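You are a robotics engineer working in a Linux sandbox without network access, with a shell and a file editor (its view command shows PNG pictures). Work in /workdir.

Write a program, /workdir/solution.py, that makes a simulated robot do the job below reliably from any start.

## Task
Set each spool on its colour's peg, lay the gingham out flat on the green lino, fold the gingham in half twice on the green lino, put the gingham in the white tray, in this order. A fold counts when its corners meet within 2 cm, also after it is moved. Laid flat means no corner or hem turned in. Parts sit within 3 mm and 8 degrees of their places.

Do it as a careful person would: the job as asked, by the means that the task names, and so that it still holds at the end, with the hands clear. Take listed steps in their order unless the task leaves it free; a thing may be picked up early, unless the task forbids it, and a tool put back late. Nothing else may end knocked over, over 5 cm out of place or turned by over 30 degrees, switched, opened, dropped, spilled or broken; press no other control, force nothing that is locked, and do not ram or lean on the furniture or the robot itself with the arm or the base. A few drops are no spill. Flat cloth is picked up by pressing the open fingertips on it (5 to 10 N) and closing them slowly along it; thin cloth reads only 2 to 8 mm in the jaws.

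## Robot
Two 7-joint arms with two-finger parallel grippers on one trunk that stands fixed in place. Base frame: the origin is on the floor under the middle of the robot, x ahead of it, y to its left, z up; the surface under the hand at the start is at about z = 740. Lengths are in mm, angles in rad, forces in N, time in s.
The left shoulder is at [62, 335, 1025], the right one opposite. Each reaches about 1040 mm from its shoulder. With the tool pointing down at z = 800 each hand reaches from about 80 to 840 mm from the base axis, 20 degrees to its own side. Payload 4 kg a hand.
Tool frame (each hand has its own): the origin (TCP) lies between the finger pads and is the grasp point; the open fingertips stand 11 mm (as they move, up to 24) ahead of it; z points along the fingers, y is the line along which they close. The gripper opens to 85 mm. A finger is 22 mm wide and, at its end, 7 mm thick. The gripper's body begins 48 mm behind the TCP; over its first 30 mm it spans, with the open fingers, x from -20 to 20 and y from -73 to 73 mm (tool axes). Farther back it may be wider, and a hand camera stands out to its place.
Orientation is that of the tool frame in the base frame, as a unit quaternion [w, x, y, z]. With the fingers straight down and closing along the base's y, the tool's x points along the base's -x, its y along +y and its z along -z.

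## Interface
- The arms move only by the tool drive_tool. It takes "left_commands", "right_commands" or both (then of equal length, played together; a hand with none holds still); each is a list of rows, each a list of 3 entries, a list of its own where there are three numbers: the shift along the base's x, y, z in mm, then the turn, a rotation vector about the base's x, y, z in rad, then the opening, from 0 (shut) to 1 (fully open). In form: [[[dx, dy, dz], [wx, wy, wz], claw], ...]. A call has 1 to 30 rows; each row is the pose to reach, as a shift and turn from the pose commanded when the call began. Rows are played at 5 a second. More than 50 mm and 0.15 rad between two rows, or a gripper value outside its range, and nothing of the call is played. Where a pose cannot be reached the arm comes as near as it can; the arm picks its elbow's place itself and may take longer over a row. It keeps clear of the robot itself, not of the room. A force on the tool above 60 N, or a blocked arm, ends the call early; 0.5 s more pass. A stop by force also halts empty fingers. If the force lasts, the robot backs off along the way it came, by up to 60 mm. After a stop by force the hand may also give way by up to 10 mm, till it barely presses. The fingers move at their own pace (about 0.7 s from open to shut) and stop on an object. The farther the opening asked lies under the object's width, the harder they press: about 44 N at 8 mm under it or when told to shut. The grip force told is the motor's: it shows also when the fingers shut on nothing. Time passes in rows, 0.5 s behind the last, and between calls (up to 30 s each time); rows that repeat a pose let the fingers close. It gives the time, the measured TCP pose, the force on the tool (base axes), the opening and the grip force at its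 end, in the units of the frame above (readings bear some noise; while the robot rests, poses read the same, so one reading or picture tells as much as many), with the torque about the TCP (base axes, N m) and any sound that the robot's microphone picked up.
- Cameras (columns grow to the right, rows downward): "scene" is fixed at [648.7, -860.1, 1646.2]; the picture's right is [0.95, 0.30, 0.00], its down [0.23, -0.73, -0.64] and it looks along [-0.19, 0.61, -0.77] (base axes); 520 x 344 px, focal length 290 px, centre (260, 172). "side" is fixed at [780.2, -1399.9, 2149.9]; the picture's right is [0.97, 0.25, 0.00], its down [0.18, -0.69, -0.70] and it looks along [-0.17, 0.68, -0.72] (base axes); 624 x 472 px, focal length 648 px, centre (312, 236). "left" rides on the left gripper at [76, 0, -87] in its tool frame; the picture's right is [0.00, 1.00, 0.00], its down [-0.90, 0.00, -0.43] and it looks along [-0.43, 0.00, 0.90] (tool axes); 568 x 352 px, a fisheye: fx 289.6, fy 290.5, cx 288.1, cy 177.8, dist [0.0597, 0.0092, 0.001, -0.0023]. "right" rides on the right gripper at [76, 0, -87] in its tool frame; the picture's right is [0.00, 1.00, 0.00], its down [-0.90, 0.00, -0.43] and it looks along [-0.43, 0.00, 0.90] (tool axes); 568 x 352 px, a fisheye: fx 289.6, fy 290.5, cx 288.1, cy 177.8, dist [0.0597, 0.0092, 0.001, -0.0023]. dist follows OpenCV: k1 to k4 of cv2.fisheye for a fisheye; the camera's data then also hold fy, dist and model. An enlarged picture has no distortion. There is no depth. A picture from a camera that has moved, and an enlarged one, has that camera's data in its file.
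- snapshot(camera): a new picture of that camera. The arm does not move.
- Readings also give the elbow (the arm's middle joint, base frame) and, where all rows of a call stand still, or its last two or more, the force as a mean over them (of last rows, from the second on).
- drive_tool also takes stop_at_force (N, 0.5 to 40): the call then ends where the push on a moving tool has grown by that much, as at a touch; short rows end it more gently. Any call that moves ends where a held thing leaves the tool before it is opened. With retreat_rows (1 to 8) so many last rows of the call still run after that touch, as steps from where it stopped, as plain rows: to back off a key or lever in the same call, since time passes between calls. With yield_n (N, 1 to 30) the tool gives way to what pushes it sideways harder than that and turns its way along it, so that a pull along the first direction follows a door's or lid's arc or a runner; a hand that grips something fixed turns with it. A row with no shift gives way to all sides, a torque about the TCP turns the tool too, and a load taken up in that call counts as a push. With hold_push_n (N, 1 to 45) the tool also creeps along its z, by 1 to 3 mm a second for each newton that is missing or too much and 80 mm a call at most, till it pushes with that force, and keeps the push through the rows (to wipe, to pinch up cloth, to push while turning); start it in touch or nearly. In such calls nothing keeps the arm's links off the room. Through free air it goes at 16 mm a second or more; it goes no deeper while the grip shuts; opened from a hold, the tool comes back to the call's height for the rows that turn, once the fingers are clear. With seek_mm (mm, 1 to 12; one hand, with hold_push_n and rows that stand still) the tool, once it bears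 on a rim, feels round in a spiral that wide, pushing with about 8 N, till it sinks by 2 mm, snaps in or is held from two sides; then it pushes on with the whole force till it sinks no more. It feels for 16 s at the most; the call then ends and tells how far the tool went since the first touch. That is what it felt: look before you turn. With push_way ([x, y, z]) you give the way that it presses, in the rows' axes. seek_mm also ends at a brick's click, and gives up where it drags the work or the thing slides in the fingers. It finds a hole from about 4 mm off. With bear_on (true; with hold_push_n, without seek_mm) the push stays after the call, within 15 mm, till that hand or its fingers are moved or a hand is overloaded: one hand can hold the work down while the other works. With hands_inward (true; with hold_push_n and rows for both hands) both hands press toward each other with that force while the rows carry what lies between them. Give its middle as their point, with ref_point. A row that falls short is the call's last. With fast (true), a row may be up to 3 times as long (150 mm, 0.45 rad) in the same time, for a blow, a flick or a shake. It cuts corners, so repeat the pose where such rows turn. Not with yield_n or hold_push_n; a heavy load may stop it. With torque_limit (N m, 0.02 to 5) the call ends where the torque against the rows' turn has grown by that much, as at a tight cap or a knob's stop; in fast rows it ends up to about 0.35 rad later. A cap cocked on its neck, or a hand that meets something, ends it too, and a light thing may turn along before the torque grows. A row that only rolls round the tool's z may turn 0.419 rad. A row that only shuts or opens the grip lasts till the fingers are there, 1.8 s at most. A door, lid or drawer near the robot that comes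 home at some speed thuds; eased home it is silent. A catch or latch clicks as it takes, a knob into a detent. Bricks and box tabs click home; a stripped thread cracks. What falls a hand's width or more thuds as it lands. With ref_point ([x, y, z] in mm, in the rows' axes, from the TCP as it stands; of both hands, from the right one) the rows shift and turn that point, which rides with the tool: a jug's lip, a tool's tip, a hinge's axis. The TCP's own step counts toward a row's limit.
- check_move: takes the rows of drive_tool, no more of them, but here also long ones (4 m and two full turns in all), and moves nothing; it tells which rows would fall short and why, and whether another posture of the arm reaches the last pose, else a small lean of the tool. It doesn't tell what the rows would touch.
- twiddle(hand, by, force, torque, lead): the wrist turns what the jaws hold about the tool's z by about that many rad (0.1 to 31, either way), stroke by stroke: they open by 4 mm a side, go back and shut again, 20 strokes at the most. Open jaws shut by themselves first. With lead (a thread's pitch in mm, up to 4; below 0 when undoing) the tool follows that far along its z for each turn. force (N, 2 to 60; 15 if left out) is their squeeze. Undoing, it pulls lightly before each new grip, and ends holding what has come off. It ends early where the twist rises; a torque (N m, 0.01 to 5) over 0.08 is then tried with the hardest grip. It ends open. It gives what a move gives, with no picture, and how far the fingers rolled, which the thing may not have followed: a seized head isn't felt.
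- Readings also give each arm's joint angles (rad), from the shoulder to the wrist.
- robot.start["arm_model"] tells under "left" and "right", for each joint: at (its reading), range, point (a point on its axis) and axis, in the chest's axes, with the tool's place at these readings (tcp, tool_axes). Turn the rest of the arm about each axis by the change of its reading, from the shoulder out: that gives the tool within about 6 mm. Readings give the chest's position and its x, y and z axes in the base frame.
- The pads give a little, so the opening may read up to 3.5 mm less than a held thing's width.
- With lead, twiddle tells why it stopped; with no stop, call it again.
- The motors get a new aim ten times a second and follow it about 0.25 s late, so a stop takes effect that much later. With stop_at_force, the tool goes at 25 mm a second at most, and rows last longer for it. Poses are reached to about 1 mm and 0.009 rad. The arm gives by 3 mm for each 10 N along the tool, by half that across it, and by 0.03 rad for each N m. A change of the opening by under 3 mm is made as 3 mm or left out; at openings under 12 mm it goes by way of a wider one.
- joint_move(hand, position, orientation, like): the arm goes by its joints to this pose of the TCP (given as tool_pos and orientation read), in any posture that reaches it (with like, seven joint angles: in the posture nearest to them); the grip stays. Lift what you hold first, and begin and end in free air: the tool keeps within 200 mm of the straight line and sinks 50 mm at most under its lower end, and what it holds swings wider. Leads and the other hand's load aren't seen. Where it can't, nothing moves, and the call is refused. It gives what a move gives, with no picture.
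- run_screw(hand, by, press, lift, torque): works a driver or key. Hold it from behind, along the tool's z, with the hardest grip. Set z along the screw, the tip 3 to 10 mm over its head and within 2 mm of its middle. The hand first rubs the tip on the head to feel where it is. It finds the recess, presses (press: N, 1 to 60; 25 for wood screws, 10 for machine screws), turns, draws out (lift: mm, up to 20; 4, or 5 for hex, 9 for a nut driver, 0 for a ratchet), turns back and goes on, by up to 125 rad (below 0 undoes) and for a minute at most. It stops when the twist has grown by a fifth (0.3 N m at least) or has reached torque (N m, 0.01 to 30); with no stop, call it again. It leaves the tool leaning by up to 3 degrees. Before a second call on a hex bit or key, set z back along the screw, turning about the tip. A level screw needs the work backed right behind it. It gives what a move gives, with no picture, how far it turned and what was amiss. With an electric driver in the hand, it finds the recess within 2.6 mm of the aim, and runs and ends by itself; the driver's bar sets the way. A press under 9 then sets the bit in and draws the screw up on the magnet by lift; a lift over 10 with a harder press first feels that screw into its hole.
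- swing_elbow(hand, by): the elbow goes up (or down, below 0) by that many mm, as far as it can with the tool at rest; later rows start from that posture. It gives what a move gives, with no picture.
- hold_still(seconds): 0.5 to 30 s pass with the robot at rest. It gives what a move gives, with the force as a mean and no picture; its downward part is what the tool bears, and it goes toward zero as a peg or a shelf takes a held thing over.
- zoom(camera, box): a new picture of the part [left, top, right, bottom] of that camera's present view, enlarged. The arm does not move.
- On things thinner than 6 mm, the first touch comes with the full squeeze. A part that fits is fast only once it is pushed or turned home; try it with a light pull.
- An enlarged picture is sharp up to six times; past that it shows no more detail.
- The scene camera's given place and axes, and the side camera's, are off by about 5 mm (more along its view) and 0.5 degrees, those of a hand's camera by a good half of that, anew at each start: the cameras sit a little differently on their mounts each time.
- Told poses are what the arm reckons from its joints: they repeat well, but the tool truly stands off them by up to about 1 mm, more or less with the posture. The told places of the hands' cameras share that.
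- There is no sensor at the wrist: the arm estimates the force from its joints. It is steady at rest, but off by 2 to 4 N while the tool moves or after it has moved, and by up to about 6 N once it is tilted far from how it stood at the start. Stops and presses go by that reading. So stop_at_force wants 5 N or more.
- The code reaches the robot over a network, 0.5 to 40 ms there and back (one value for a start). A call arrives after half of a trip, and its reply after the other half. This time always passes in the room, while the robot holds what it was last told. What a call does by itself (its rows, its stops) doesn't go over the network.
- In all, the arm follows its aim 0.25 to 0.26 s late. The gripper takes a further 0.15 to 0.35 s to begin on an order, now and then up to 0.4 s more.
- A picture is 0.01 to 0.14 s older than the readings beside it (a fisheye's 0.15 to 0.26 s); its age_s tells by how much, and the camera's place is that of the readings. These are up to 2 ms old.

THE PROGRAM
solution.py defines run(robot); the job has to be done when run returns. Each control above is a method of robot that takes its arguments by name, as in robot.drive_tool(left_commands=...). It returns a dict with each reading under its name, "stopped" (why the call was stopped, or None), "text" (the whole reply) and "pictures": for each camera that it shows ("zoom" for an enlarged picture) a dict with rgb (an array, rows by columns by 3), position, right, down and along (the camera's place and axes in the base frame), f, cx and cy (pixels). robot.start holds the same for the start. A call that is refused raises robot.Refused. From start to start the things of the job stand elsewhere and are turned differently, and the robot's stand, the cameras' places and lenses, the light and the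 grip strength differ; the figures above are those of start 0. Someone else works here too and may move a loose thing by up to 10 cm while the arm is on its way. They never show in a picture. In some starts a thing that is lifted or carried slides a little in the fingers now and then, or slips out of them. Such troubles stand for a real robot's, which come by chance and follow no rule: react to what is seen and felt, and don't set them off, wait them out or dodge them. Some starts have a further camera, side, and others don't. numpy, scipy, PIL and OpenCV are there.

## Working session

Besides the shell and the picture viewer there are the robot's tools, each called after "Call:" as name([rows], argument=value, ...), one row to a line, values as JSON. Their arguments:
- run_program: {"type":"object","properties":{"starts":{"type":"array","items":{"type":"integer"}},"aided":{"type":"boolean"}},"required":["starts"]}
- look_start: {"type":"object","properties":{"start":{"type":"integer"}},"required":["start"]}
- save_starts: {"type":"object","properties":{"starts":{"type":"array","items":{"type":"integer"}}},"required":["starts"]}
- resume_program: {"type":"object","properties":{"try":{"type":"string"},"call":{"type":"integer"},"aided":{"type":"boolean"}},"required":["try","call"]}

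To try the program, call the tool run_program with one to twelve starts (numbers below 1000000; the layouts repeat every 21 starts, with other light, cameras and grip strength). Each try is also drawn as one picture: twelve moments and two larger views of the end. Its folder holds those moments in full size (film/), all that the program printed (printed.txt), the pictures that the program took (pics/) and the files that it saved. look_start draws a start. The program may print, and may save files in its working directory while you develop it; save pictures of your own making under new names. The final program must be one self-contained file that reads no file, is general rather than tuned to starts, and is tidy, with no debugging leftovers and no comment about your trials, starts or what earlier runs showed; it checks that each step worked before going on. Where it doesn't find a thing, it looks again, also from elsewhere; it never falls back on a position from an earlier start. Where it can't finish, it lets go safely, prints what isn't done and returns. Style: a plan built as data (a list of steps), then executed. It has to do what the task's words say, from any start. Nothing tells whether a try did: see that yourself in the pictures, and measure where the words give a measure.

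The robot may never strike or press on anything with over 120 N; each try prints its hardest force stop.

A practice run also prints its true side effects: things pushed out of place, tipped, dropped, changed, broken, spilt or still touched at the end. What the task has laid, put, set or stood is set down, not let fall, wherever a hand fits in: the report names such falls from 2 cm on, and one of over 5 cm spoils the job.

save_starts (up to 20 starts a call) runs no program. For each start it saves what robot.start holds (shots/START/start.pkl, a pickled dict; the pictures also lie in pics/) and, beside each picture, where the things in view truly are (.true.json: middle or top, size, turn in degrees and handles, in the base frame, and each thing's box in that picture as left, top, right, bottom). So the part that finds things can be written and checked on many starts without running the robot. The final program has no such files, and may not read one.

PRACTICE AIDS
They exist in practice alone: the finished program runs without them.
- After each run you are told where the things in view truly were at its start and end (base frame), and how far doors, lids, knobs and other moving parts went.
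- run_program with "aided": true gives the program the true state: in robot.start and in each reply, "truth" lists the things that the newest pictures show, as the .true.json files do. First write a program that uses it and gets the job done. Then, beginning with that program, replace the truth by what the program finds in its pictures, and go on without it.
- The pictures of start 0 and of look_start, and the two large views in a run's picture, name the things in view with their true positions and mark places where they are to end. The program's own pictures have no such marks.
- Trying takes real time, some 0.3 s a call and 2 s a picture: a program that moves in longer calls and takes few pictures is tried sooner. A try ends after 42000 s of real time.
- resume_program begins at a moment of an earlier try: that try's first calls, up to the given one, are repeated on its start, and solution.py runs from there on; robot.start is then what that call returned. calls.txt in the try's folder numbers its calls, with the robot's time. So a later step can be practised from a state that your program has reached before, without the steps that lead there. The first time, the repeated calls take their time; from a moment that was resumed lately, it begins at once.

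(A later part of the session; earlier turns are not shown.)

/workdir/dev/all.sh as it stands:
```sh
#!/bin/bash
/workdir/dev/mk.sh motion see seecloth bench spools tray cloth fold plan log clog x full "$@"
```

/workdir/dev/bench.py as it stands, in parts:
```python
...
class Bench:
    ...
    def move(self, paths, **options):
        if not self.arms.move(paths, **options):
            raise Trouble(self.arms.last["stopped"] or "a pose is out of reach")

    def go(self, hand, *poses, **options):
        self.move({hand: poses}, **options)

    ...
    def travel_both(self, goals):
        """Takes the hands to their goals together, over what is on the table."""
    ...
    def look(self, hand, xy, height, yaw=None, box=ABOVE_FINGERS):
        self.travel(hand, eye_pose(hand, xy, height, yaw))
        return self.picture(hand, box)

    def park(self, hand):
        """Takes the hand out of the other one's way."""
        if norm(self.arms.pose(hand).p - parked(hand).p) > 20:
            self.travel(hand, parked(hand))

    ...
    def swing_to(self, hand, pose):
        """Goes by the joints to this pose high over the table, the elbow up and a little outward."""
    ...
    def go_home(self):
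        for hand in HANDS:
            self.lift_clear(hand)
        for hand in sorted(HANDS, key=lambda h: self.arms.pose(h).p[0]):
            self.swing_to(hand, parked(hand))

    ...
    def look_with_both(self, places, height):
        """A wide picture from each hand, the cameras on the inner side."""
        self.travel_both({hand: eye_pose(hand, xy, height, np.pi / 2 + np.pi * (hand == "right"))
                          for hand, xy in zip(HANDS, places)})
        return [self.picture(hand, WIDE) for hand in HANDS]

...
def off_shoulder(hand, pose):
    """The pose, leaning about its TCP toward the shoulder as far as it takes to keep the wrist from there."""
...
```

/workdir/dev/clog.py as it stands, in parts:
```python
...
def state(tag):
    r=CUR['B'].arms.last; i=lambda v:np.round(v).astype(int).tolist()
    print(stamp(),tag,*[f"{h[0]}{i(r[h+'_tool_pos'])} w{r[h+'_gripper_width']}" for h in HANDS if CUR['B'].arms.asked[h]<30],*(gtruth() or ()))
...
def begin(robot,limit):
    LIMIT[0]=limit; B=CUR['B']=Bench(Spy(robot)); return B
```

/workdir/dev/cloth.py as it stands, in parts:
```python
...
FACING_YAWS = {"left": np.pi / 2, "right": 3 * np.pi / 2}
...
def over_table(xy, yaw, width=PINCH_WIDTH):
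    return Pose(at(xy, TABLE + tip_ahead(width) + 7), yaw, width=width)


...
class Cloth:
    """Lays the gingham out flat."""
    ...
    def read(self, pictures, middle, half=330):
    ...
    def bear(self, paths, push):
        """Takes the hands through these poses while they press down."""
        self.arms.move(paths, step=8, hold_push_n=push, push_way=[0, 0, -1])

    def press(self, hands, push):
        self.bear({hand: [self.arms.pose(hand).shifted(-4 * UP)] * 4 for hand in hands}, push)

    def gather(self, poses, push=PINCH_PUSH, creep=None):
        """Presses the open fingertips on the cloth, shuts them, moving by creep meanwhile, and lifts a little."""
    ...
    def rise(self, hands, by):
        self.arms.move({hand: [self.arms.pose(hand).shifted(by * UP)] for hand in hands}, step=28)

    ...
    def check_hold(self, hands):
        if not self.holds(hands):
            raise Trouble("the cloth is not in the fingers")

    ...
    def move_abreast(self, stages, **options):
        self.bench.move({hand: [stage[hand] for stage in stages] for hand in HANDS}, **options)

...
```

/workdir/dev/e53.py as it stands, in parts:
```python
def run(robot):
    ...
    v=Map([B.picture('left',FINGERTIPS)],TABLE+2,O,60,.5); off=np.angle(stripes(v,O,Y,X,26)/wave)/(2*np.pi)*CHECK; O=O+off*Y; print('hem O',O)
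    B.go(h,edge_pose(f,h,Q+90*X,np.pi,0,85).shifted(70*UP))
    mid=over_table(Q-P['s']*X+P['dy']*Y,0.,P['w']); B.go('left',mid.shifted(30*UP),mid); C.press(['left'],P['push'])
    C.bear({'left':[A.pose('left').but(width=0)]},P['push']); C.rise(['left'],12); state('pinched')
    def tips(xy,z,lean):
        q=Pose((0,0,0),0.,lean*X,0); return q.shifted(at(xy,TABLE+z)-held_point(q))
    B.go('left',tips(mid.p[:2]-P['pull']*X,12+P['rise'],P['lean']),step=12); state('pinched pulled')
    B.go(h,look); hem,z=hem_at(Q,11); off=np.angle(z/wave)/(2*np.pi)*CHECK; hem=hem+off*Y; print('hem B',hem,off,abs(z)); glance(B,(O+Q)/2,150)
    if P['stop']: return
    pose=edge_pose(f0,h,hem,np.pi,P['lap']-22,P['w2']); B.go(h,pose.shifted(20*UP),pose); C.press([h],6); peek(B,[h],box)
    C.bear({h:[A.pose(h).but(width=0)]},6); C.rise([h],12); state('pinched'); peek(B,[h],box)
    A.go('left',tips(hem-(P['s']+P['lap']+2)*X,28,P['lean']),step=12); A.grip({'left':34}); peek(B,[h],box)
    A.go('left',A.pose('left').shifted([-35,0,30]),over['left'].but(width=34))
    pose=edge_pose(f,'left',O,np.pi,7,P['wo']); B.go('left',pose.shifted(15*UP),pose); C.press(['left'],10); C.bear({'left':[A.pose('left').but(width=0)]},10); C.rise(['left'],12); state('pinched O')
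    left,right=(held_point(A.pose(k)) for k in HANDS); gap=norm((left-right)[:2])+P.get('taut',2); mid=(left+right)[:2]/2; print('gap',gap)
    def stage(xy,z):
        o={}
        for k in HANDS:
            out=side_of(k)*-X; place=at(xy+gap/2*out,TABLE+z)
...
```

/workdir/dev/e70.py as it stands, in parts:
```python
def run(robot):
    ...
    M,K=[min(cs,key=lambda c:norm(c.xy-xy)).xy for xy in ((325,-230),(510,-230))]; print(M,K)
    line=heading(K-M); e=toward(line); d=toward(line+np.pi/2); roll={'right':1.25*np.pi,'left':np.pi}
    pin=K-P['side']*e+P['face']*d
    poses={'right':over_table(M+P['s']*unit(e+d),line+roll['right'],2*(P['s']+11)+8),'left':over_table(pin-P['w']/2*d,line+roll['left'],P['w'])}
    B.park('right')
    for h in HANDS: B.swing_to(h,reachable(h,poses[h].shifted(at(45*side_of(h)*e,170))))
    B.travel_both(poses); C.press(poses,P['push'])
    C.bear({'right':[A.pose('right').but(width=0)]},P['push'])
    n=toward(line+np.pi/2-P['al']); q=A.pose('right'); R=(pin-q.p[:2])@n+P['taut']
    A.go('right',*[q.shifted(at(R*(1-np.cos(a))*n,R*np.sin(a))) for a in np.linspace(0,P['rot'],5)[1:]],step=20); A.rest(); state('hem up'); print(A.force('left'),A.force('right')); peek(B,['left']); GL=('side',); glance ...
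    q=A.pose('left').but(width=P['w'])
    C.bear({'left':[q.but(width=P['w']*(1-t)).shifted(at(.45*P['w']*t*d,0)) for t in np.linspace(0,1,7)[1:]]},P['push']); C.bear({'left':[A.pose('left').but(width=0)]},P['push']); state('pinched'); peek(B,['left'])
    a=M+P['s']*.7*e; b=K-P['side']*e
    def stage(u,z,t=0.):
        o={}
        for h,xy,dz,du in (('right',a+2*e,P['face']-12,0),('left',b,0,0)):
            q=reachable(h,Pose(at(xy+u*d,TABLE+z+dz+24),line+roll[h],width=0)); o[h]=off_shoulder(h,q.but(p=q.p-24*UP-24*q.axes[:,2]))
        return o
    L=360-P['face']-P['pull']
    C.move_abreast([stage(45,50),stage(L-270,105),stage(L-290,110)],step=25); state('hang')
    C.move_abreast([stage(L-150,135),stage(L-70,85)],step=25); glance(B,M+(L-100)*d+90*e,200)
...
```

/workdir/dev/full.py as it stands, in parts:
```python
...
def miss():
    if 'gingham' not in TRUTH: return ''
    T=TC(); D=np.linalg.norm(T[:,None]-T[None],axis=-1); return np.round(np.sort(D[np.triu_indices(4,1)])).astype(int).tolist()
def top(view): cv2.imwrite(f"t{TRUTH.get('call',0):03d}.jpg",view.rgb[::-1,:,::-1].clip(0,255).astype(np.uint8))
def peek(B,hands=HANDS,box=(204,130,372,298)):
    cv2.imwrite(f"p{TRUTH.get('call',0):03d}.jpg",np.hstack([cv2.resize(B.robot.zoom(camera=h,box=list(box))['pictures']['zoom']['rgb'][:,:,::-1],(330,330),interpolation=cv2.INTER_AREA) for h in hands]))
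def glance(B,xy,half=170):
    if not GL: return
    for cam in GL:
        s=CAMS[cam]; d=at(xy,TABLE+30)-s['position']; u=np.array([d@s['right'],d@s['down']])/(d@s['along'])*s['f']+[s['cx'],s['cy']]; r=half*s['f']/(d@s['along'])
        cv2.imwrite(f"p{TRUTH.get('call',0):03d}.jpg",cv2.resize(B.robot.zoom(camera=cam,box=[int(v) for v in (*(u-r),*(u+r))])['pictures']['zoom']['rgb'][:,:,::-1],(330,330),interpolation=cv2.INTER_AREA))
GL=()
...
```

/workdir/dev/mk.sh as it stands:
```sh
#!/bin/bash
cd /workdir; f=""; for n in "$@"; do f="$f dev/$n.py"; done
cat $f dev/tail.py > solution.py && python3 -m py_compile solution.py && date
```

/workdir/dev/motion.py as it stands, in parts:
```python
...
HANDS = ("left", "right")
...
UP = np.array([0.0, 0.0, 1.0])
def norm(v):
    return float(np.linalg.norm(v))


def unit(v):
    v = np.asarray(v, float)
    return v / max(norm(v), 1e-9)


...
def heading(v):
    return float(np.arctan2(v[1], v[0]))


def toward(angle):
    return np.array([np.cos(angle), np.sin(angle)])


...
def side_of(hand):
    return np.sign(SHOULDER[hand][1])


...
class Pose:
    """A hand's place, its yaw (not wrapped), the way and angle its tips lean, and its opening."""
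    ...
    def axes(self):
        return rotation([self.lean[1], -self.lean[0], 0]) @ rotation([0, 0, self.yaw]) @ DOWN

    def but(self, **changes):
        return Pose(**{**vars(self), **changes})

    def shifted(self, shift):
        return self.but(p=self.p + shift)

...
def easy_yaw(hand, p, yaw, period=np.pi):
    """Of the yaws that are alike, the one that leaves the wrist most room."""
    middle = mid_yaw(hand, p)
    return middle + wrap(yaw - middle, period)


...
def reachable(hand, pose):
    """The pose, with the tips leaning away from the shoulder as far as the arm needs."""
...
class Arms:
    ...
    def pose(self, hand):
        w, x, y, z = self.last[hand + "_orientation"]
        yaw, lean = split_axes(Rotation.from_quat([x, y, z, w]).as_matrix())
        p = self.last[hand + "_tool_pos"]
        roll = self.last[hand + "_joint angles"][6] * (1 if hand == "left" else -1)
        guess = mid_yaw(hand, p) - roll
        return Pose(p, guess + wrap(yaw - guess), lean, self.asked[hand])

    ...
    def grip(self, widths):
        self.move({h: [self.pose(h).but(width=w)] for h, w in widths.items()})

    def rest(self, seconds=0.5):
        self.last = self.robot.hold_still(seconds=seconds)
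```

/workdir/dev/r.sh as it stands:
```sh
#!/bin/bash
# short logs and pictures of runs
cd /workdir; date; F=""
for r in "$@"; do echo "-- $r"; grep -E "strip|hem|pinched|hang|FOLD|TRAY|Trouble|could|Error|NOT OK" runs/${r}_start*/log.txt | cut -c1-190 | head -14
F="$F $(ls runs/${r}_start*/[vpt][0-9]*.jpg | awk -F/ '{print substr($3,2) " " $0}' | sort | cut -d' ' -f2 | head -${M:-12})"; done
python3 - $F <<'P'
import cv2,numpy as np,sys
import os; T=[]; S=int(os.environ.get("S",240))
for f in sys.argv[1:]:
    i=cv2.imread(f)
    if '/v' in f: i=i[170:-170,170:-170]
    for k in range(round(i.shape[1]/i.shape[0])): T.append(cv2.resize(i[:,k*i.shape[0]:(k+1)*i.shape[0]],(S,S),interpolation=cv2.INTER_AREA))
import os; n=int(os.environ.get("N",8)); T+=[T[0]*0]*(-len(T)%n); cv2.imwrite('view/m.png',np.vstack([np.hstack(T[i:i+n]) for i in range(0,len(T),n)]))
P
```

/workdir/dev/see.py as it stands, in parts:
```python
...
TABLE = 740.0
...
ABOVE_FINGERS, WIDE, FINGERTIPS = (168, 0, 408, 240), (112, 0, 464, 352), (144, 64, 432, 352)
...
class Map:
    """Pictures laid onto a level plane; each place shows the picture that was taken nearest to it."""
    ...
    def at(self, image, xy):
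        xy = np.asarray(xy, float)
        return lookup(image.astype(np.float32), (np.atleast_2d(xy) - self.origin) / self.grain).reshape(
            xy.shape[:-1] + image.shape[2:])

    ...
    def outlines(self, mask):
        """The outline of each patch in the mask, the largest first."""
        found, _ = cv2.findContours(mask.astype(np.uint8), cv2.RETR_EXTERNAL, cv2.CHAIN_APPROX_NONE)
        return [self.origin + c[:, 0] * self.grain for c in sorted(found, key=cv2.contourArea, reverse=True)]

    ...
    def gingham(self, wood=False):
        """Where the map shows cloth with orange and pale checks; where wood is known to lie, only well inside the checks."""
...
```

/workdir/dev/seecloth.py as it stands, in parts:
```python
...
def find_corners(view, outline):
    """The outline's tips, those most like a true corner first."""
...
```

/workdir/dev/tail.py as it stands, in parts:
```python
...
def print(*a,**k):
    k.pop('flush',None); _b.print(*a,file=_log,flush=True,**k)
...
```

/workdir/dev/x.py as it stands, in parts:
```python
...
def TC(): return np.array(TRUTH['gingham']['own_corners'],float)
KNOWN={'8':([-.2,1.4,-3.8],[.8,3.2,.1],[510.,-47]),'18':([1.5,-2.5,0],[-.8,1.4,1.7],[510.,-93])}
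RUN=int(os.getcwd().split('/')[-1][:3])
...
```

View /workdir/view/m.png

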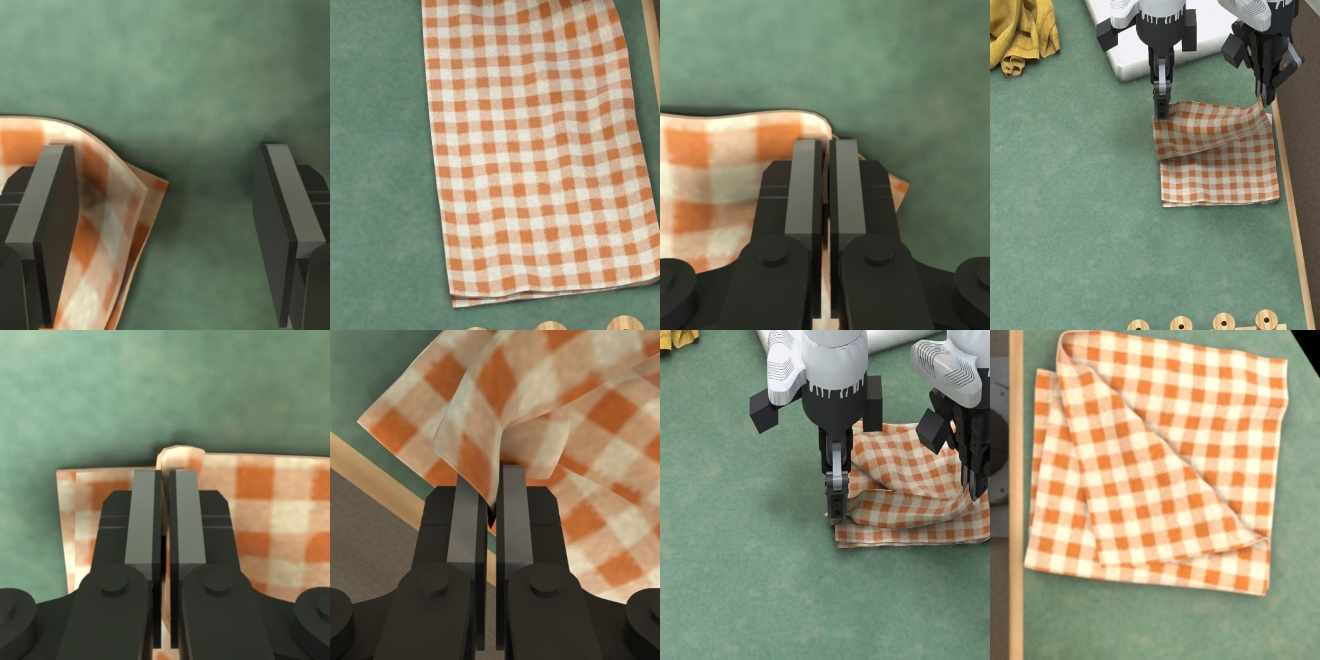

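```bash
cd /workdir && grep -o "None \[.*" runs/178_start8/log.txt | cut -c1-400
python3 - <<'E'
s=open('dev/e70.py').read()
s=s.replace("taut=0)","slack=12,stop=0,lean=.3)").replace("+P['taut']","")
s=s.replace("q.shifted(at(R*(1-np.cos(a))*n,R*np.sin(a))) for a","q.shifted(at(R*(1-np.cos(a))*n+P['slack']*min(a,.5)*2*unit(pin-M),R*np.sin(a))).but(lean=P['lean']*a/P['rot']*e) for a")
s=s.replace("GL=('side',); glance(B,pin,110)","GL=('side',)")
s=s.replace("    a=M+P['s']","    if P['stop']:\n        C.rise(['left'],50); state('hang'); peek(B,['left']); return\n    a=M+P['s']")
s=s.replace("VAR={}","VAR={179:dict(stop=1,side=34,push=10,rot=2.0),180:dict(stop=1,side=28,face=13,w=36,push=10,rot=2.0,al=.3)}")
open('dev/e70.py','w').write(s)
E
dev/all.sh e70
```

```text
None ['right hand out of reach, approached as far as the arm can: row 8 (row 8: the arm would meet the other arm; short by 19.0 mm and 0.0 rad)']
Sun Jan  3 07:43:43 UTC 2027
```

Call:
resume_program(try="106_start8", call=164, aided=true)

```text
start 8: the program ran to its end; ended at 364 s after 20 calls; force stops 0; side effects: cover fabric is still touched; picture: runs/179_start8/film.png
truly, at the start (base frame, mm): red linen spool middle [493.0, 207.0, 769.0], turned -90.0 degrees; green linen spool middle [641.0, 231.0, 769.0], turned -14.0 degrees; blue linen spool middle [373.0, 207.0, 769.0], turned -90.0 degrees; yellow linen spool middle [433.0, 207.0, 769.0], turned -90.0 degrees; black linen spool middle [553.0, 207.0, 769.0], turned -90.0 degrees; gingham middle [778.0, 235.0, 759.0], its own corners [[781.0, 200.0, 742.0], [794.0, 108.0, 756.0], [798.0, 100.0, 763.0], [672.0, 289.0, 741.0]], 27% lying open; green lino top [590.0, -85.0, 740.0], turned -90.0 degrees; fabric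 tray top [476.0, -430.0, 744.0], turned -73.0 degrees; thread stand middle [493.0, 295.0, 772.0], turned -90.0 degrees; thread board middle [493.0, 255.0, 744.0], turned -90.0 degrees; white tray middle [476.0, -430.0, 755.0], turned -73.0 degrees; yellow painting t-shirt middle [766.0, -410.0, 775.0], its own corners (two of the hem, then the upper outer ends) [[847.0, -415.0, 742.0], [771.0, -433.0, 741.0], [750.0, -312.0, 741.0], [827.0, -483.0, 743.0]], the middle of its top edge [674.0, -357.0, 742.0], 17% lying open
truly, at the end (base frame, mm): red linen spool middle [493.0, 207.0, 769.0], turned -90.0 degrees; green linen spool middle [672.0, 236.0, 754.0], turned -90.0 degrees; blue linen spool middle [373.0, 207.0, 769.0], turned -90.0 degrees; yellow linen spool middle [433.0, 207.0, 769.0], turned -90.0 degrees; black linen spool middle [553.0, 207.0, 769.0], turned -90.0 degrees; gingham middle [430.0, -53.0, 753.0], its own corners [[515.0, 115.0, 741.0], [487.0, -206.0, 783.0], [493.0, -205.0, 809.0], [516.0, 109.0, 748.0]], 41% lying open; green lino top [590.0, -85.0, 740.0], turned -90.0 degrees; fabric tray top [476.0, -430.0, 744.0], turned -73.0 degrees; white tray middle [476.0, -430.0, 755.0], turned -73.0 degrees; yellow painting t-shirt middle [766.0, -410.0, 775.0], its own corners (two of the hem, then the upper outer ends) [[847.0, -415.0, 742.0], [771.0, -433.0, 741.0], [750.0, -312.0, 741.0], [827.0, -483.0, 743.0]], the middle of its top edge [674.0, -357.0, 742.0], 17% lying open; thread board middle [493.0, 255.0, 744.0], turned -90.0 degrees; thread stand middle [493.0, 295.0, 772.0], turned -90.0 degrees; wing nut middle [627.0, -620.0, 751.0], turned -10.0 degrees
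```

Call:
resume_program(try="106_start8", call=164, aided=true)

```text
start 8: the program ran to its end; ended at 364 s after 20 calls; force stops 0; side effects: cover fabric is still touched; picture: runs/180_start8/film.png
truly, at the start (base frame, mm): red linen spool middle [493.0, 207.0, 769.0], turned -90.0 degrees; green linen spool middle [641.0, 231.0, 769.0], turned -14.0 degrees; blue linen spool middle [373.0, 207.0, 769.0], turned -90.0 degrees; yellow linen spool middle [433.0, 207.0, 769.0], turned -90.0 degrees; black linen spool middle [553.0, 207.0, 769.0], turned -90.0 degrees; gingham middle [778.0, 235.0, 759.0], its own corners [[781.0, 200.0, 742.0], [794.0, 108.0, 756.0], [798.0, 100.0, 763.0], [672.0, 289.0, 741.0]], 27% lying open; green lino top [590.0, -85.0, 740.0], turned -90.0 degrees; fabric tray top [476.0, -430.0, 744.0], turned -73.0 degrees; thread stand middle [493.0, 295.0, 772.0], turned -90.0 degrees; thread board middle [493.0, 255.0, 744.0], turned -90.0 degrees; white tray middle [476.0, -430.0, 755.0], turned -73.0 degrees; yellow painting t-shirt middle [766.0, -410.0, 775.0], its own corners (two of the hem, then the upper outer ends) [[847.0, -415.0, 742.0], [771.0, -433.0, 741.0], [750.0, -312.0, 741.0], [827.0, -483.0, 743.0]], the middle of its top edge [674.0, -357.0, 742.0], 17% lying open
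truly, at the end (base frame, mm): red linen spool middle [493.0, 207.0, 769.0], turned -90.0 degrees; green linen spool middle [672.0, 236.0, 754.0], turned -90.0 degrees; blue linen spool middle [373.0, 207.0, 769.0], turned -90.0 degrees; yellow linen spool middle [433.0, 207.0, 769.0], turned -90.0 degrees; black linen spool middle [553.0, 207.0, 769.0], turned -90.0 degrees; gingham middle [426.0, -49.0, 746.0], its own corners [[510.0, 125.0, 742.0], [503.0, -231.0, 743.0], [508.0, -230.0, 752.0], [512.0, 118.0, 748.0]], 45% lying open; green lino top [590.0, -85.0, 740.0], turned -90.0 degrees; fabric tray top [476.0, -430.0, 744.0], turned -73.0 degrees; white tray middle [476.0, -430.0, 755.0], turned -73.0 degrees; yellow painting t-shirt middle [766.0, -410.0, 775.0], its own corners (two of the hem, then the upper outer ends) [[847.0, -415.0, 742.0], [771.0, -433.0, 741.0], [750.0, -312.0, 741.0], [827.0, -483.0, 743.0]], the middle of its top edge [674.0, -357.0, 742.0], 17% lying open; wing nut middle [627.0, -620.0, 751.0], turned -10.0 degrees; thread board middle [493.0, 255.0, 744.0], turned -90.0 degrees
```

```bash
cd /workdir && S=330 N=3 M=12 dev/r.sh 179 180; grep -h "^\[ *-\?[0-9.]* .*\] \[" runs/179*/log.txt runs/180*/log.txt | cut -c1-80 | head
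```

```text
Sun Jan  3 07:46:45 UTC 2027
-- 179
[6 t332] strip [[506, 129, 742], [507, -230, 741], [511, -232, 742], [508, 122, 748]] 0.5
[14 t360] hem up r[388, -121, 826] w2.8 [[507, 129, 742], [495, -227, 742], [497, -226, 758], [508, 122, 748]] 0.42
[17 t363] pinched l[480, -206, 766] w3.2 r[388, -121, 827] w2.8 [[510, 123, 742], [487, -207, 740], [493, -205, 766], [512, 117, 748]] 0.42
[19 t364] hang l[480, -205, 808] w2.8 r[387, -120, 827] w2.4 [[515, 115, 741], [487, -206, 783], [493, -205, 809], [516, 109, 748]] 0.41
-- 180
[6 t332] strip [[506, 129, 742], [507, -230, 741], [511, -232, 742], [508, 122, 748]] 0.5
[14 t360] hem up r[366, -152, 803] w2.4 [[506, 129, 742], [507, -230, 741], [509, -233, 743], [508, 122, 748]] 0.45
[17 t363] pinched l[487, -224, 766] w7.6 r[366, -152, 803] w2.4 [[510, 125, 742], [506, -231, 741], [508, -228, 744], [512, 118, 748]] 0.45
[19 t364]   NOT OK {'left': (array([ 487., -224.,  816.]), 3.12, array([ 0., -0.]), array([ 486., -220.,  807.]), 3.12, [0.803, 1.215, -0.442, 0.6, 0.422, 1.379, -1.025])} stopped in row 2 (
[19 t364] hang l[486, -220, 807] w0.0 r[366, -152, 803] w2.4 [[510, 125, 742], [503, -231, 743], [508, -230, 752], [512, 118, 748]] 0.45
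[ 321.4 -226. ] [ 513.4 -231.6]
[-0.9  3.2 10.7] [ 1.5 -3.7 -1.3]
[ 321.3 -226. ] [ 513.4 -231.6]
[-1.2  2.1 10.1] [ 0.1 -2.4 -0.5]
```

View /workdir/view/m.png

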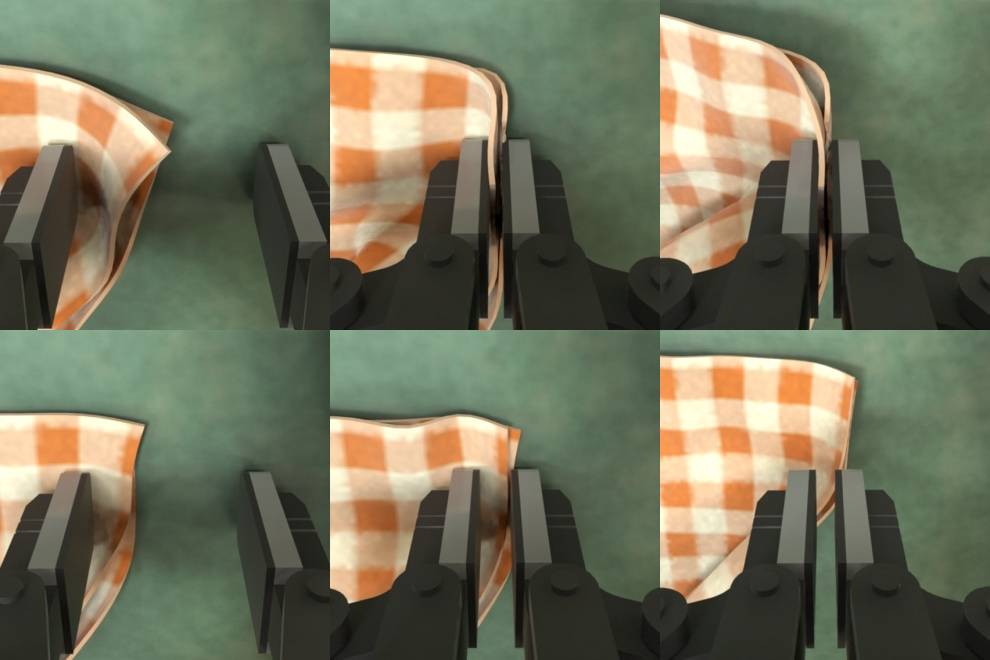

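```bash
cd /workdir
cat > dev/e71.py <<'E'
def run(robot):
    global GL; GL=()
    B=begin(robot,3000); l,r,p=KNOWN[os.getcwd().split('start')[-1]]; B.offsets={'left':np.array(l),'right':np.array(r)}
    A=B.arms; A.rest(); C=Cloth(B,None,None)
    P=dict(s=15,push=5,pull=130,z=18,short=30,side=30,dep=10,w=42,s2=30,w2=36,push2=4,z2=18,short2=25); P.update(VAR.get(RUN,{})); print(P)
    v=C.view=Map(B.look_with_both([np.array([420.,-47+115*side_of(h)]) for h in HANDS],470),TABLE+2,(420,-47),330)
    o=v.outlines(v.gingham(v.xy[...,0]<305))[0]; cs=find_corners(v,o); state('strip')
    M,K=[min(cs,key=lambda c:norm(c.xy-xy)).xy for xy in ((325,-230),(510,-230))]; print(M,K)
    line=heading(K-M); e=toward(line); d=toward(line+np.pi/2); roll={'right':1.25*np.pi,'left':np.pi/2}
    poses={'right':over_table(M+P['s']*unit(e+d),line+roll['right'],2*(P['s']+11)+8),'left':over_table(K-P['side']*e+P['dep']*d,line+roll['left'],P['w'])}
    B.park('right')
    for h in HANDS: B.swing_to(h,reachable(h,poses[h].shifted(at(45*side_of(h)*e,170))))
    C.gather(poses,P['push'])
    a=M+P['s']*.7*e; b=K-(P['side']+P['w']/2-6)*e
    def stage(u,z,spread=0):
        o={}
        for h,xy in (('right',a+2*e),('left',b+spread*e)):
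            q=reachable(h,Pose(at(xy+u*d,TABLE+z+24),line+roll[h],width=0)); o[h]=off_shoulder(h,q.but(p=q.p-24*UP-24*q.axes[:,2]))
        return o
    L=360-P['pull']
    C.move_abreast([stage(15,50),stage(L-300,105),stage(L-320,110)],step=25); state('hang')
    C.move_abreast([stage(L-180,140),stage(L-90,85)],step=25); GL=('side',); glance(B,M+(L-100)*d+90*e,200)
    T=TC(); low=T[T[:,1]>-70,:2]; k=low.mean(0); L=(k-b)@d-P['short']; print('aim',L,low)
    C.move_abreast([stage(L-20,P['z']+20),stage(L,P['z'])],step=15); state(f'laid {miss()}'); peek(B)
    A.grip({h:40 for h in HANDS}); A.move({h:[A.pose(h).shifted(at(y*d,z)) for y,z in ((0,20),(0,60))] for h in HANDS},step=15); state(f'FOLD {miss()}')
    B.go_home(); c=k-90*d-90*e; top(Map([B.look('right',c,330,box=WIDE)],TABLE+8,c,130,.5))
    T=TC(); far=np.linalg.norm(T[:,:2]-k,axis=1); tip=T[far.argmax()]
    if far.max()<40: return
    g=unit(k-tip[:2]); xy=tip[:2]+P['s2']*g; yaw=easy_yaw('right',xy,heading(g)+P.get('roll2',0))
    ok=C.gather({'right':over_table(xy,yaw,P['w2']).shifted(10*UP)},P['push2']); peek(B,['right'])
    end=k-P['short2']*g; pose=lambda t,z:Pose(at(xy+t*(end-xy),TABLE+24+z),yaw,width=0)
    A.go('right',pose(.15,60),pose(.5,85),pose(.8,55),pose(1,P['z2']+6),step=20); state(f'laid {miss()}'); glance(B,c,150)
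    A.grip({'right':40}); C.rise(['right'],60); state(f'FOLD {miss()}'); top(Map([B.look('right',c,330,box=WIDE)],TABLE+8,c,130,.5))
VAR={}
E
dev/all.sh e71
```

```text
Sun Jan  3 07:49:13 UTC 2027
```

Call:
resume_program(try="106_start8", call=164, aided=true)

```text
start 8: the program ran to its end; ended at 394 s after 41 calls; force stops 0; side effects: none; picture: runs/181_start8/film.png
truly, at the start (base frame, mm): red linen spool middle [493.0, 207.0, 769.0], turned -90.0 degrees; green linen spool middle [641.0, 231.0, 769.0], turned -14.0 degrees; blue linen spool middle [373.0, 207.0, 769.0], turned -90.0 degrees; yellow linen spool middle [433.0, 207.0, 769.0], turned -90.0 degrees; black linen spool middle [553.0, 207.0, 769.0], turned -90.0 degrees; gingham middle [778.0, 235.0, 759.0], its own corners [[781.0, 200.0, 742.0], [794.0, 108.0, 756.0], [798.0, 100.0, 763.0], [672.0, 289.0, 741.0]], 27% lying open; green lino top [590.0, -85.0, 740.0], turned -90.0 degrees; fabric tray top [476.0, -430.0, 744.0], turned -73.0 degrees; thread stand middle [493.0, 295.0, 772.0], turned -90.0 degrees; thread board middle [493.0, 255.0, 744.0], turned -90.0 degrees; white tray middle [476.0, -430.0, 755.0], turned -73.0 degrees; yellow painting t-shirt middle [766.0, -410.0, 775.0], its own corners (two of the hem, then the upper outer ends) [[847.0, -415.0, 742.0], [771.0, -433.0, 741.0], [750.0, -312.0, 741.0], [827.0, -483.0, 743.0]], the middle of its top edge [674.0, -357.0, 742.0], 17% lying open
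truly, at the end (base frame, mm): red linen spool middle [493.0, 207.0, 769.0], turned -90.0 degrees; green linen spool middle [672.0, 236.0, 754.0], turned -90.0 degrees; blue linen spool middle [373.0, 207.0, 769.0], turned -90.0 degrees; yellow linen spool middle [433.0, 207.0, 769.0], turned -90.0 degrees; black linen spool middle [553.0, 207.0, 769.0], turned -90.0 degrees; gingham middle [455.0, -85.0, 747.0], its own corners [[490.0, 75.0, 742.0], [576.0, -266.0, 751.0], [496.0, 46.0, 770.0], [549.0, -21.0, 746.0]], 37% lying open; green lino top [590.0, -85.0, 740.0], turned -90.0 degrees; fabric tray top [476.0, -430.0, 744.0], turned -73.0 degrees; thread stand middle [493.0, 295.0, 772.0], turned -90.0 degrees; thread board middle [493.0, 255.0, 744.0], turned -90.0 degrees; white tray middle [476.0, -430.0, 755.0], turned -73.0 degrees
```

```bash
cd /workdir && cut -c1-230 runs/181_start8/log.txt | head -30; S=330 N=4 M=12 dev/r.sh 181 >/dev/null
```

```text
{'s': 15, 'push': 5, 'pull': 130, 'z': 18, 'short': 30, 'side': 30, 'dep': 10, 'w': 42, 's2': 30, 'w2': 36, 'push2': 4, 'z2': 18, 'short2': 25}
[6 t332] strip [[506, 129, 742], [507, -230, 741], [511, -232, 742], [508, 122, 748]] 0.5
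[ 321.3 -226. ] [ 513.4 -231.6]
[13 t351] pinched l[483, -220, 789] w2.4 r[332, -216, 790] w0.0 [[510, 124, 742], [516, -225, 741], [490, -230, 753], [511, 117, 748]] 0.49
[14 t353] hang l[463, -315, 874] w2.4 r[331, -317, 874] w0.0 [[491, 75, 742], [571, -267, 741], [474, -333, 843], [548, -22, 747]] 0.49
aim 228.14890217177413 [[491.  75.]
 [548. -22.]]
[17 t358] laid [64, 87, 113, 246, 268, 350] l[476, -2, 782] w2.4 r[340, 2, 783] w0.0 [[491, 75, 742], [567, -267, 749], [486, -12, 749], [549, -22, 746]] 0.37
[21 t361] FOLD [41, 91, 114, 245, 323, 350] [[491, 75, 742], [567, -267, 749], [496, 47, 771], [549, -23, 746]] 0.37
[22 t363]   NOT OK {'left': (array([ 476.,   -2., 1000.]), 1.54, array([0., 0.]), array([469.,  -2., 937.]), 1.55, [0.157, 0.859, -1.075, 1.333, 0.728, 1.381, 0.384])} stopped in row 4 (left hand): the arm was blocked (hand on the
[33 t384] pinched r[562, -238, 792] w0.0 [[490, 75, 742], [576, -266, 751], [496, 46, 770], [549, -21, 746]] 0.37
[35 t387] laid [41, 89, 113, 247, 323, 352] r[523, 2, 787] w0.0 [[490, 75, 742], [576, -266, 751], [496, 46, 770], [549, -21, 746]] 0.37
[38 t390] FOLD [41, 89, 113, 247, 323, 352] [[490, 75, 742], [576, -266, 751], [496, 46, 770], [549, -21, 746]] 0.37
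```

```bash
cd /workdir
python3 - <<'E'
s=open('dev/e71.py').read()
s=s.replace("roll={'right':1.25*np.pi,'left':np.pi/2}","roll={'right':1.5*np.pi,'left':np.pi/2}")
s=s.replace("over_table(M+P['s']*unit(e+d),line+roll['right'],2*(P['s']+11)+8)","over_table(M+12*d+(4-22*.17)*e,line+roll['right'],32).but(lean=.17*e).shifted(4*UP)")
s=s.replace("    C.gather(poses,P['push'])\n","""    B.travel_both(poses); C.press(poses,P['push']); creep={'right':at(.42*32*e,0),'left':at(-.3*P['w']*e,0)}
    C.bear({h:[A.pose(h).but(width=q.width*(1-t)).shifted(t*creep[h]) for t in np.linspace(0,1,7)[1:]] for h,q in poses.items()},P['push'])
    C.bear({h:[A.pose(h).but(width=0)] for h in poses},P['push']); C.rise(poses,28); state('pinched'); peek(B); C.check_hold(HANDS)
""")
s=s.replace("a=M+P['s']*.7*e; b=K-(P['side']+P['w']/2-6)*e","a=M+16*e; b=K-(P['side']+P['w']/2-6)*e")
s=s.replace("[A.pose(h).shifted(at(y*d,z)) for y,z in ((0,20),(0,60))]","[A.pose(h).shifted(at(y*side_of(h)*e,z)) for y,z in ((0,20),(0,60),(50,130),(70,220))]")
open('dev/e71.py','w').write(s)
E
dev/all.sh e71
```

```text
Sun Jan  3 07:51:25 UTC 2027
```

Call:
resume_program(try="106_start8", call=164, aided=true)

```text
start 8: the program ran to its end; ended at 393 s after 41 calls; force stops 0; side effects: none; picture: runs/182_start8/film.png
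truly, at the start (base frame, mm): red linen spool middle [493.0, 207.0, 769.0], turned -90.0 degrees; green linen spool middle [641.0, 231.0, 769.0], turned -14.0 degrees; blue linen spool middle [373.0, 207.0, 769.0], turned -90.0 degrees; yellow linen spool middle [433.0, 207.0, 769.0], turned -90.0 degrees; black linen spool middle [553.0, 207.0, 769.0], turned -90.0 degrees; gingham middle [778.0, 235.0, 759.0], its own corners [[781.0, 200.0, 742.0], [794.0, 108.0, 756.0], [798.0, 100.0, 763.0], [672.0, 289.0, 741.0]], 27% lying open; green lino top [590.0, -85.0, 740.0], turned -90.0 degrees; fabric tray top [476.0, -430.0, 744.0], turned -73.0 degrees; thread stand middle [493.0, 295.0, 772.0], turned -90.0 degrees; thread board middle [493.0, 255.0, 744.0], turned -90.0 degrees; white tray middle [476.0, -430.0, 755.0], turned -73.0 degrees; yellow painting t-shirt middle [766.0, -410.0, 775.0], its own corners (two of the hem, then the upper outer ends) [[847.0, -415.0, 742.0], [771.0, -433.0, 741.0], [750.0, -312.0, 741.0], [827.0, -483.0, 743.0]], the middle of its top edge [674.0, -357.0, 742.0], 17% lying open
truly, at the end (base frame, mm): red linen spool middle [493.0, 207.0, 769.0], turned -90.0 degrees; green linen spool middle [672.0, 236.0, 754.0], turned -90.0 degrees; blue linen spool middle [373.0, 207.0, 769.0], turned -90.0 degrees; yellow linen spool middle [433.0, 207.0, 769.0], turned -90.0 degrees; black linen spool middle [553.0, 207.0, 769.0], turned -90.0 degrees; gingham middle [415.0, -74.0, 747.0], its own corners [[492.0, -5.0, 741.0], [466.0, -68.0, 759.0], [512.0, -49.0, 748.0], [495.0, -11.0, 742.0]], 23% lying open; green lino top [590.0, -85.0, 740.0], turned -90.0 degrees; fabric tray top [476.0, -430.0, 744.0], turned -73.0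 degrees; thread stand middle [493.0, 295.0, 772.0], turned -90.0 degrees; white tray middle [476.0, -430.0, 755.0], turned -73.0 degrees; thread board middle [493.0, 255.0, 744.0], turned -90.0 degrees
```

```bash
cd /workdir && cut -c1-230 runs/182_start8/log.txt | head -30; S=330 N=5 M=12 dev/r.sh 182 >/dev/null
```

```text
{'s': 15, 'push': 5, 'pull': 130, 'z': 18, 'short': 30, 'side': 30, 'dep': 10, 'w': 42, 's2': 30, 'w2': 36, 'push2': 4, 'z2': 18, 'short2': 25}
[6 t332] strip [[506, 129, 742], [507, -230, 741], [511, -232, 742], [508, 122, 748]] 0.5
[ 321.4 -226. ] [ 513.4 -231.6]
[14 t350] pinched l[471, -220, 791] w2.4 r[336, -215, 792] w2.4 [[512, 122, 742], [504, -232, 741], [476, -231, 754], [513, 115, 748]] 0.49
[17 t353] hang l[463, -315, 873] w2.4 r[336, -316, 875] w2.4 [[491, -10, 742], [441, -304, 741], [476, -334, 842], [493, -17, 748]] 0.42
aim 187.36842162484857 [[491. -10.]
 [493. -17.]]
[20 t357] laid [7, 39, 45, 193, 227, 230] l[475, -44, 782] w2.4 r[345, -40, 782] w2.4 [[491, -10, 742], [339, -183, 741], [483, -54, 747], [493, -16, 745]] 0.23
[24 t362] FOLD [7, 40, 46, 206, 228, 230] [[491, -10, 741], [339, -183, 741], [500, -55, 744], [494, -16, 742]] 0.23
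[33 t384] pinched r[358, -160, 798] w2.4 [[489, -14, 741], [353, -182, 751], [497, -59, 744], [491, -20, 742]] 0.23
[35 t387] laid [6, 38, 43, 48, 53, 57] r[476, -32, 787] w2.4 [[492, -6, 741], [475, -59, 753], [512, -49, 751], [495, -11, 742]] 0.23
[38 t390] FOLD [7, 42, 49, 51, 66, 70] [[492, -5, 741], [466, -68, 759], [512, -49, 748], [495, -11, 742]] 0.23
```

View /workdir/view/m.png

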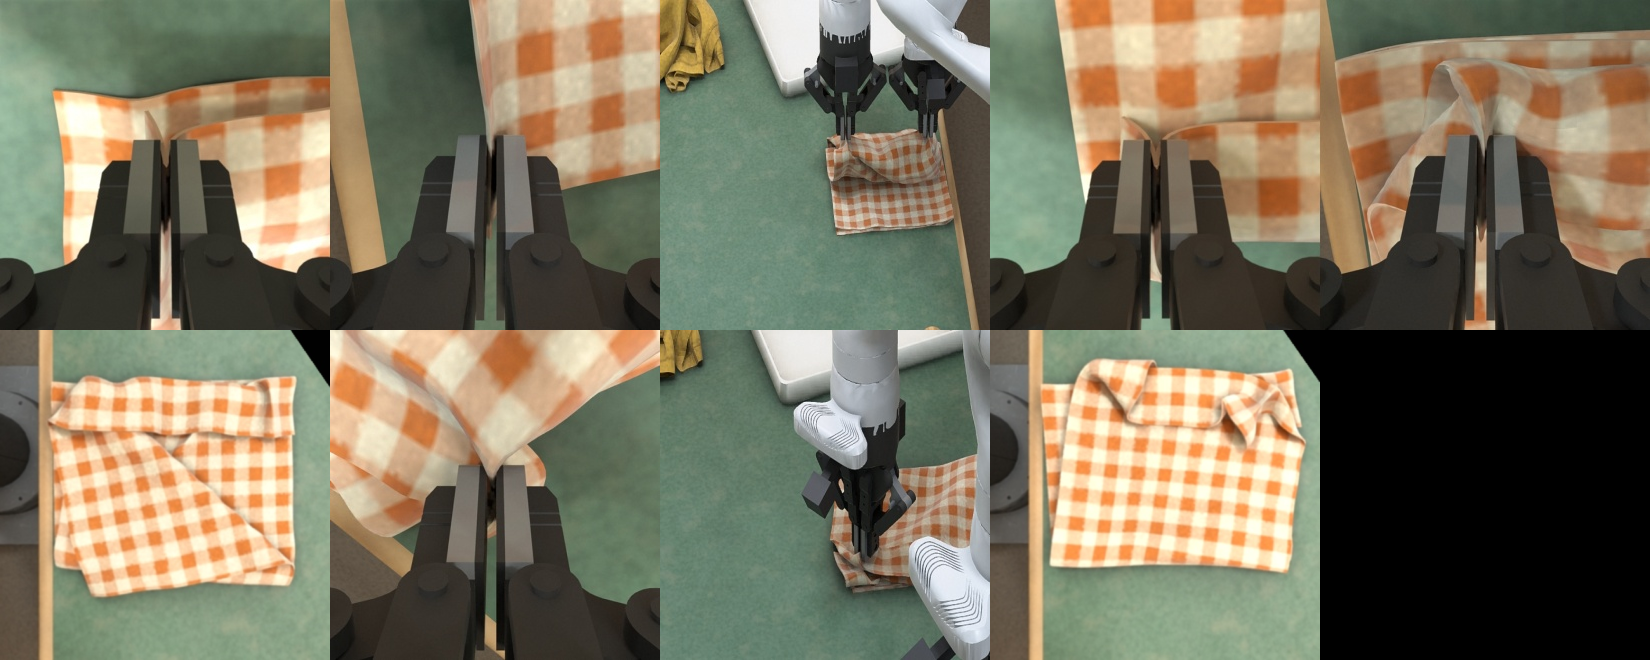

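```bash
cd /workdir
cat > dev/e72.py <<'E'
def run(robot):
    global GL; GL=()
    B=begin(robot,3000); l,r,p=KNOWN[os.getcwd().split('start')[-1]]; B.offsets={'left':np.array(l),'right':np.array(r)}
    A=B.arms; A.rest(); C=Cloth(B,None,None)
    P=dict(push=3,x=375,dy=125,w=40,moves=(30,-30,30)); P.update(VAR.get(RUN,{})); print(P)
    B.look_with_both([np.array([420.,-47+115*side_of(h)]) for h in HANDS],470); state('strip')
    for k,mv in enumerate(P['moves']):
        x=P['x'] if mv>0 else TC()[:,0].min()-35
        poses={h:over_table((x,-50+P['dy']*side_of(h)),FACING_YAWS[h] if P.get('face') else np.pi,P['w']).shifted(8*UP) for h in HANDS}
        B.travel_both(poses); C.press(poses,P['push']); C.bear({h:[A.pose(h)]*3 for h in HANDS},P['push'])
        C.bear({h:[A.pose(h).shifted([-mv,0,0])] for h in HANDS},P['push']); state('hem dragged'); C.rise(HANDS,55); state(f'FOLD {mv}')
        top(Map([B.look('right',np.array([420.,-50]),400,box=WIDE)],TABLE+3,(420,-50),200,.7)); B.look_with_both([np.array([420.,-47+115*side_of(h)]) for h in HANDS],470)
VAR={}
E
sed -i 's/top(Map(\[B.look(.right.,np.array(\[420.,-50\]),400,box=WIDE)\],TABLE+3,(420,-50),200,.7)); B.look_with_both(\(.*\),470)$/top(Map(B.look_with_both(\1,470),TABLE+3,(420,-50),200,.7))/' dev/e72.py; tail -3 dev/e72.py; dev/all.sh e72
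```

```text
        C.bear({h:[A.pose(h).shifted([-mv,0,0])] for h in HANDS},P['push']); state('hem dragged'); C.rise(HANDS,55); state(f'FOLD {mv}')
        top(Map(B.look_with_both([np.array([420.,-47+115*side_of(h)]) for h in HANDS],470),TABLE+3,(420,-50),200,.7))
VAR={}
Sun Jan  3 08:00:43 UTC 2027
```

Call:
resume_program(try="106_start8", call=164, aided=true)

```text
start 8: the program ran to its end; ended at 376 s after 36 calls; force stops 0; side effects: none; picture: runs/183_start8/film.png
truly, at the start (base frame, mm): red linen spool middle [493.0, 207.0, 769.0], turned -90.0 degrees; green linen spool middle [641.0, 231.0, 769.0], turned -14.0 degrees; blue linen spool middle [373.0, 207.0, 769.0], turned -90.0 degrees; yellow linen spool middle [433.0, 207.0, 769.0], turned -90.0 degrees; black linen spool middle [553.0, 207.0, 769.0], turned -90.0 degrees; gingham middle [778.0, 235.0, 759.0], its own corners [[781.0, 200.0, 742.0], [794.0, 108.0, 756.0], [798.0, 100.0, 763.0], [672.0, 289.0, 741.0]], 27% lying open; green lino top [590.0, -85.0, 740.0], turned -90.0 degrees; fabric tray top [476.0, -430.0, 744.0], turned -73.0 degrees; thread stand middle [493.0, 295.0, 772.0], turned -90.0 degrees; thread board middle [493.0, 255.0, 744.0], turned -90.0 degrees; white tray middle [476.0, -430.0, 755.0], turned -73.0 degrees; yellow painting t-shirt middle [766.0, -410.0, 775.0], its own corners (two of the hem, then the upper outer ends) [[847.0, -415.0, 742.0], [771.0, -433.0, 741.0], [750.0, -312.0, 741.0], [827.0, -483.0, 743.0]], the middle of its top edge [674.0, -357.0, 742.0], 17% lying open
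truly, at the end (base frame, mm): red linen spool middle [493.0, 207.0, 769.0], turned -90.0 degrees; green linen spool middle [672.0, 236.0, 754.0], turned -90.0 degrees; blue linen spool middle [373.0, 207.0, 769.0], turned -90.0 degrees; yellow linen spool middle [433.0, 207.0, 769.0], turned -90.0 degrees; black linen spool middle [553.0, 207.0, 769.0], turned -90.0 degrees; gingham middle [397.0, -55.0, 742.0], its own corners [[492.0, 121.0, 742.0], [478.0, -237.0, 741.0], [479.0, -239.0, 743.0], [493.0, 114.0, 749.0]], 51% lying open; green lino top [590.0, -85.0, 740.0], turned -90.0 degrees; fabric tray top [476.0, -430.0, 744.0], turned -73.0 degrees; thread board middle [493.0, 255.0, 744.0], turned -90.0 degrees; thread stand middle [493.0, 295.0, 772.0], turned -90.0 degrees; white tray middle [476.0, -430.0, 755.0], turned -73.0 degrees
```

```bash
cd /workdir && cut -c1-230 runs/183_start8/log.txt | head -30; S=500 N=3 M=12 dev/r.sh 183 >/dev/null
```

```text
{'push': 3, 'x': 375, 'dy': 125, 'w': 40, 'moves': (30, -30, 30)}
[6 t332] strip [[506, 129, 742], [507, -230, 741], [511, -232, 742], [508, 122, 748]] 0.5
[10 t340] hem dragged [[510, 116, 742], [475, -237, 741], [478, -239, 742], [510, 109, 748]] 0.51
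[11 t341] FOLD 30 [[510, 116, 742], [475, -237, 741], [478, -240, 742], [510, 109, 748]] 0.51
[20 t355] hem dragged [[513, 119, 742], [497, -237, 741], [500, -240, 743], [515, 112, 749]] 0.5
[21 t356] FOLD -30 [[513, 119, 742], [497, -237, 741], [501, -239, 742], [515, 112, 748]] 0.5
[30 t369] hem dragged [[493, 121, 742], [479, -237, 741], [480, -239, 743], [494, 114, 748]] 0.51
[31 t370] FOLD 30 [[492, 121, 742], [478, -237, 741], [479, -239, 743], [493, 114, 749]] 0.51
```

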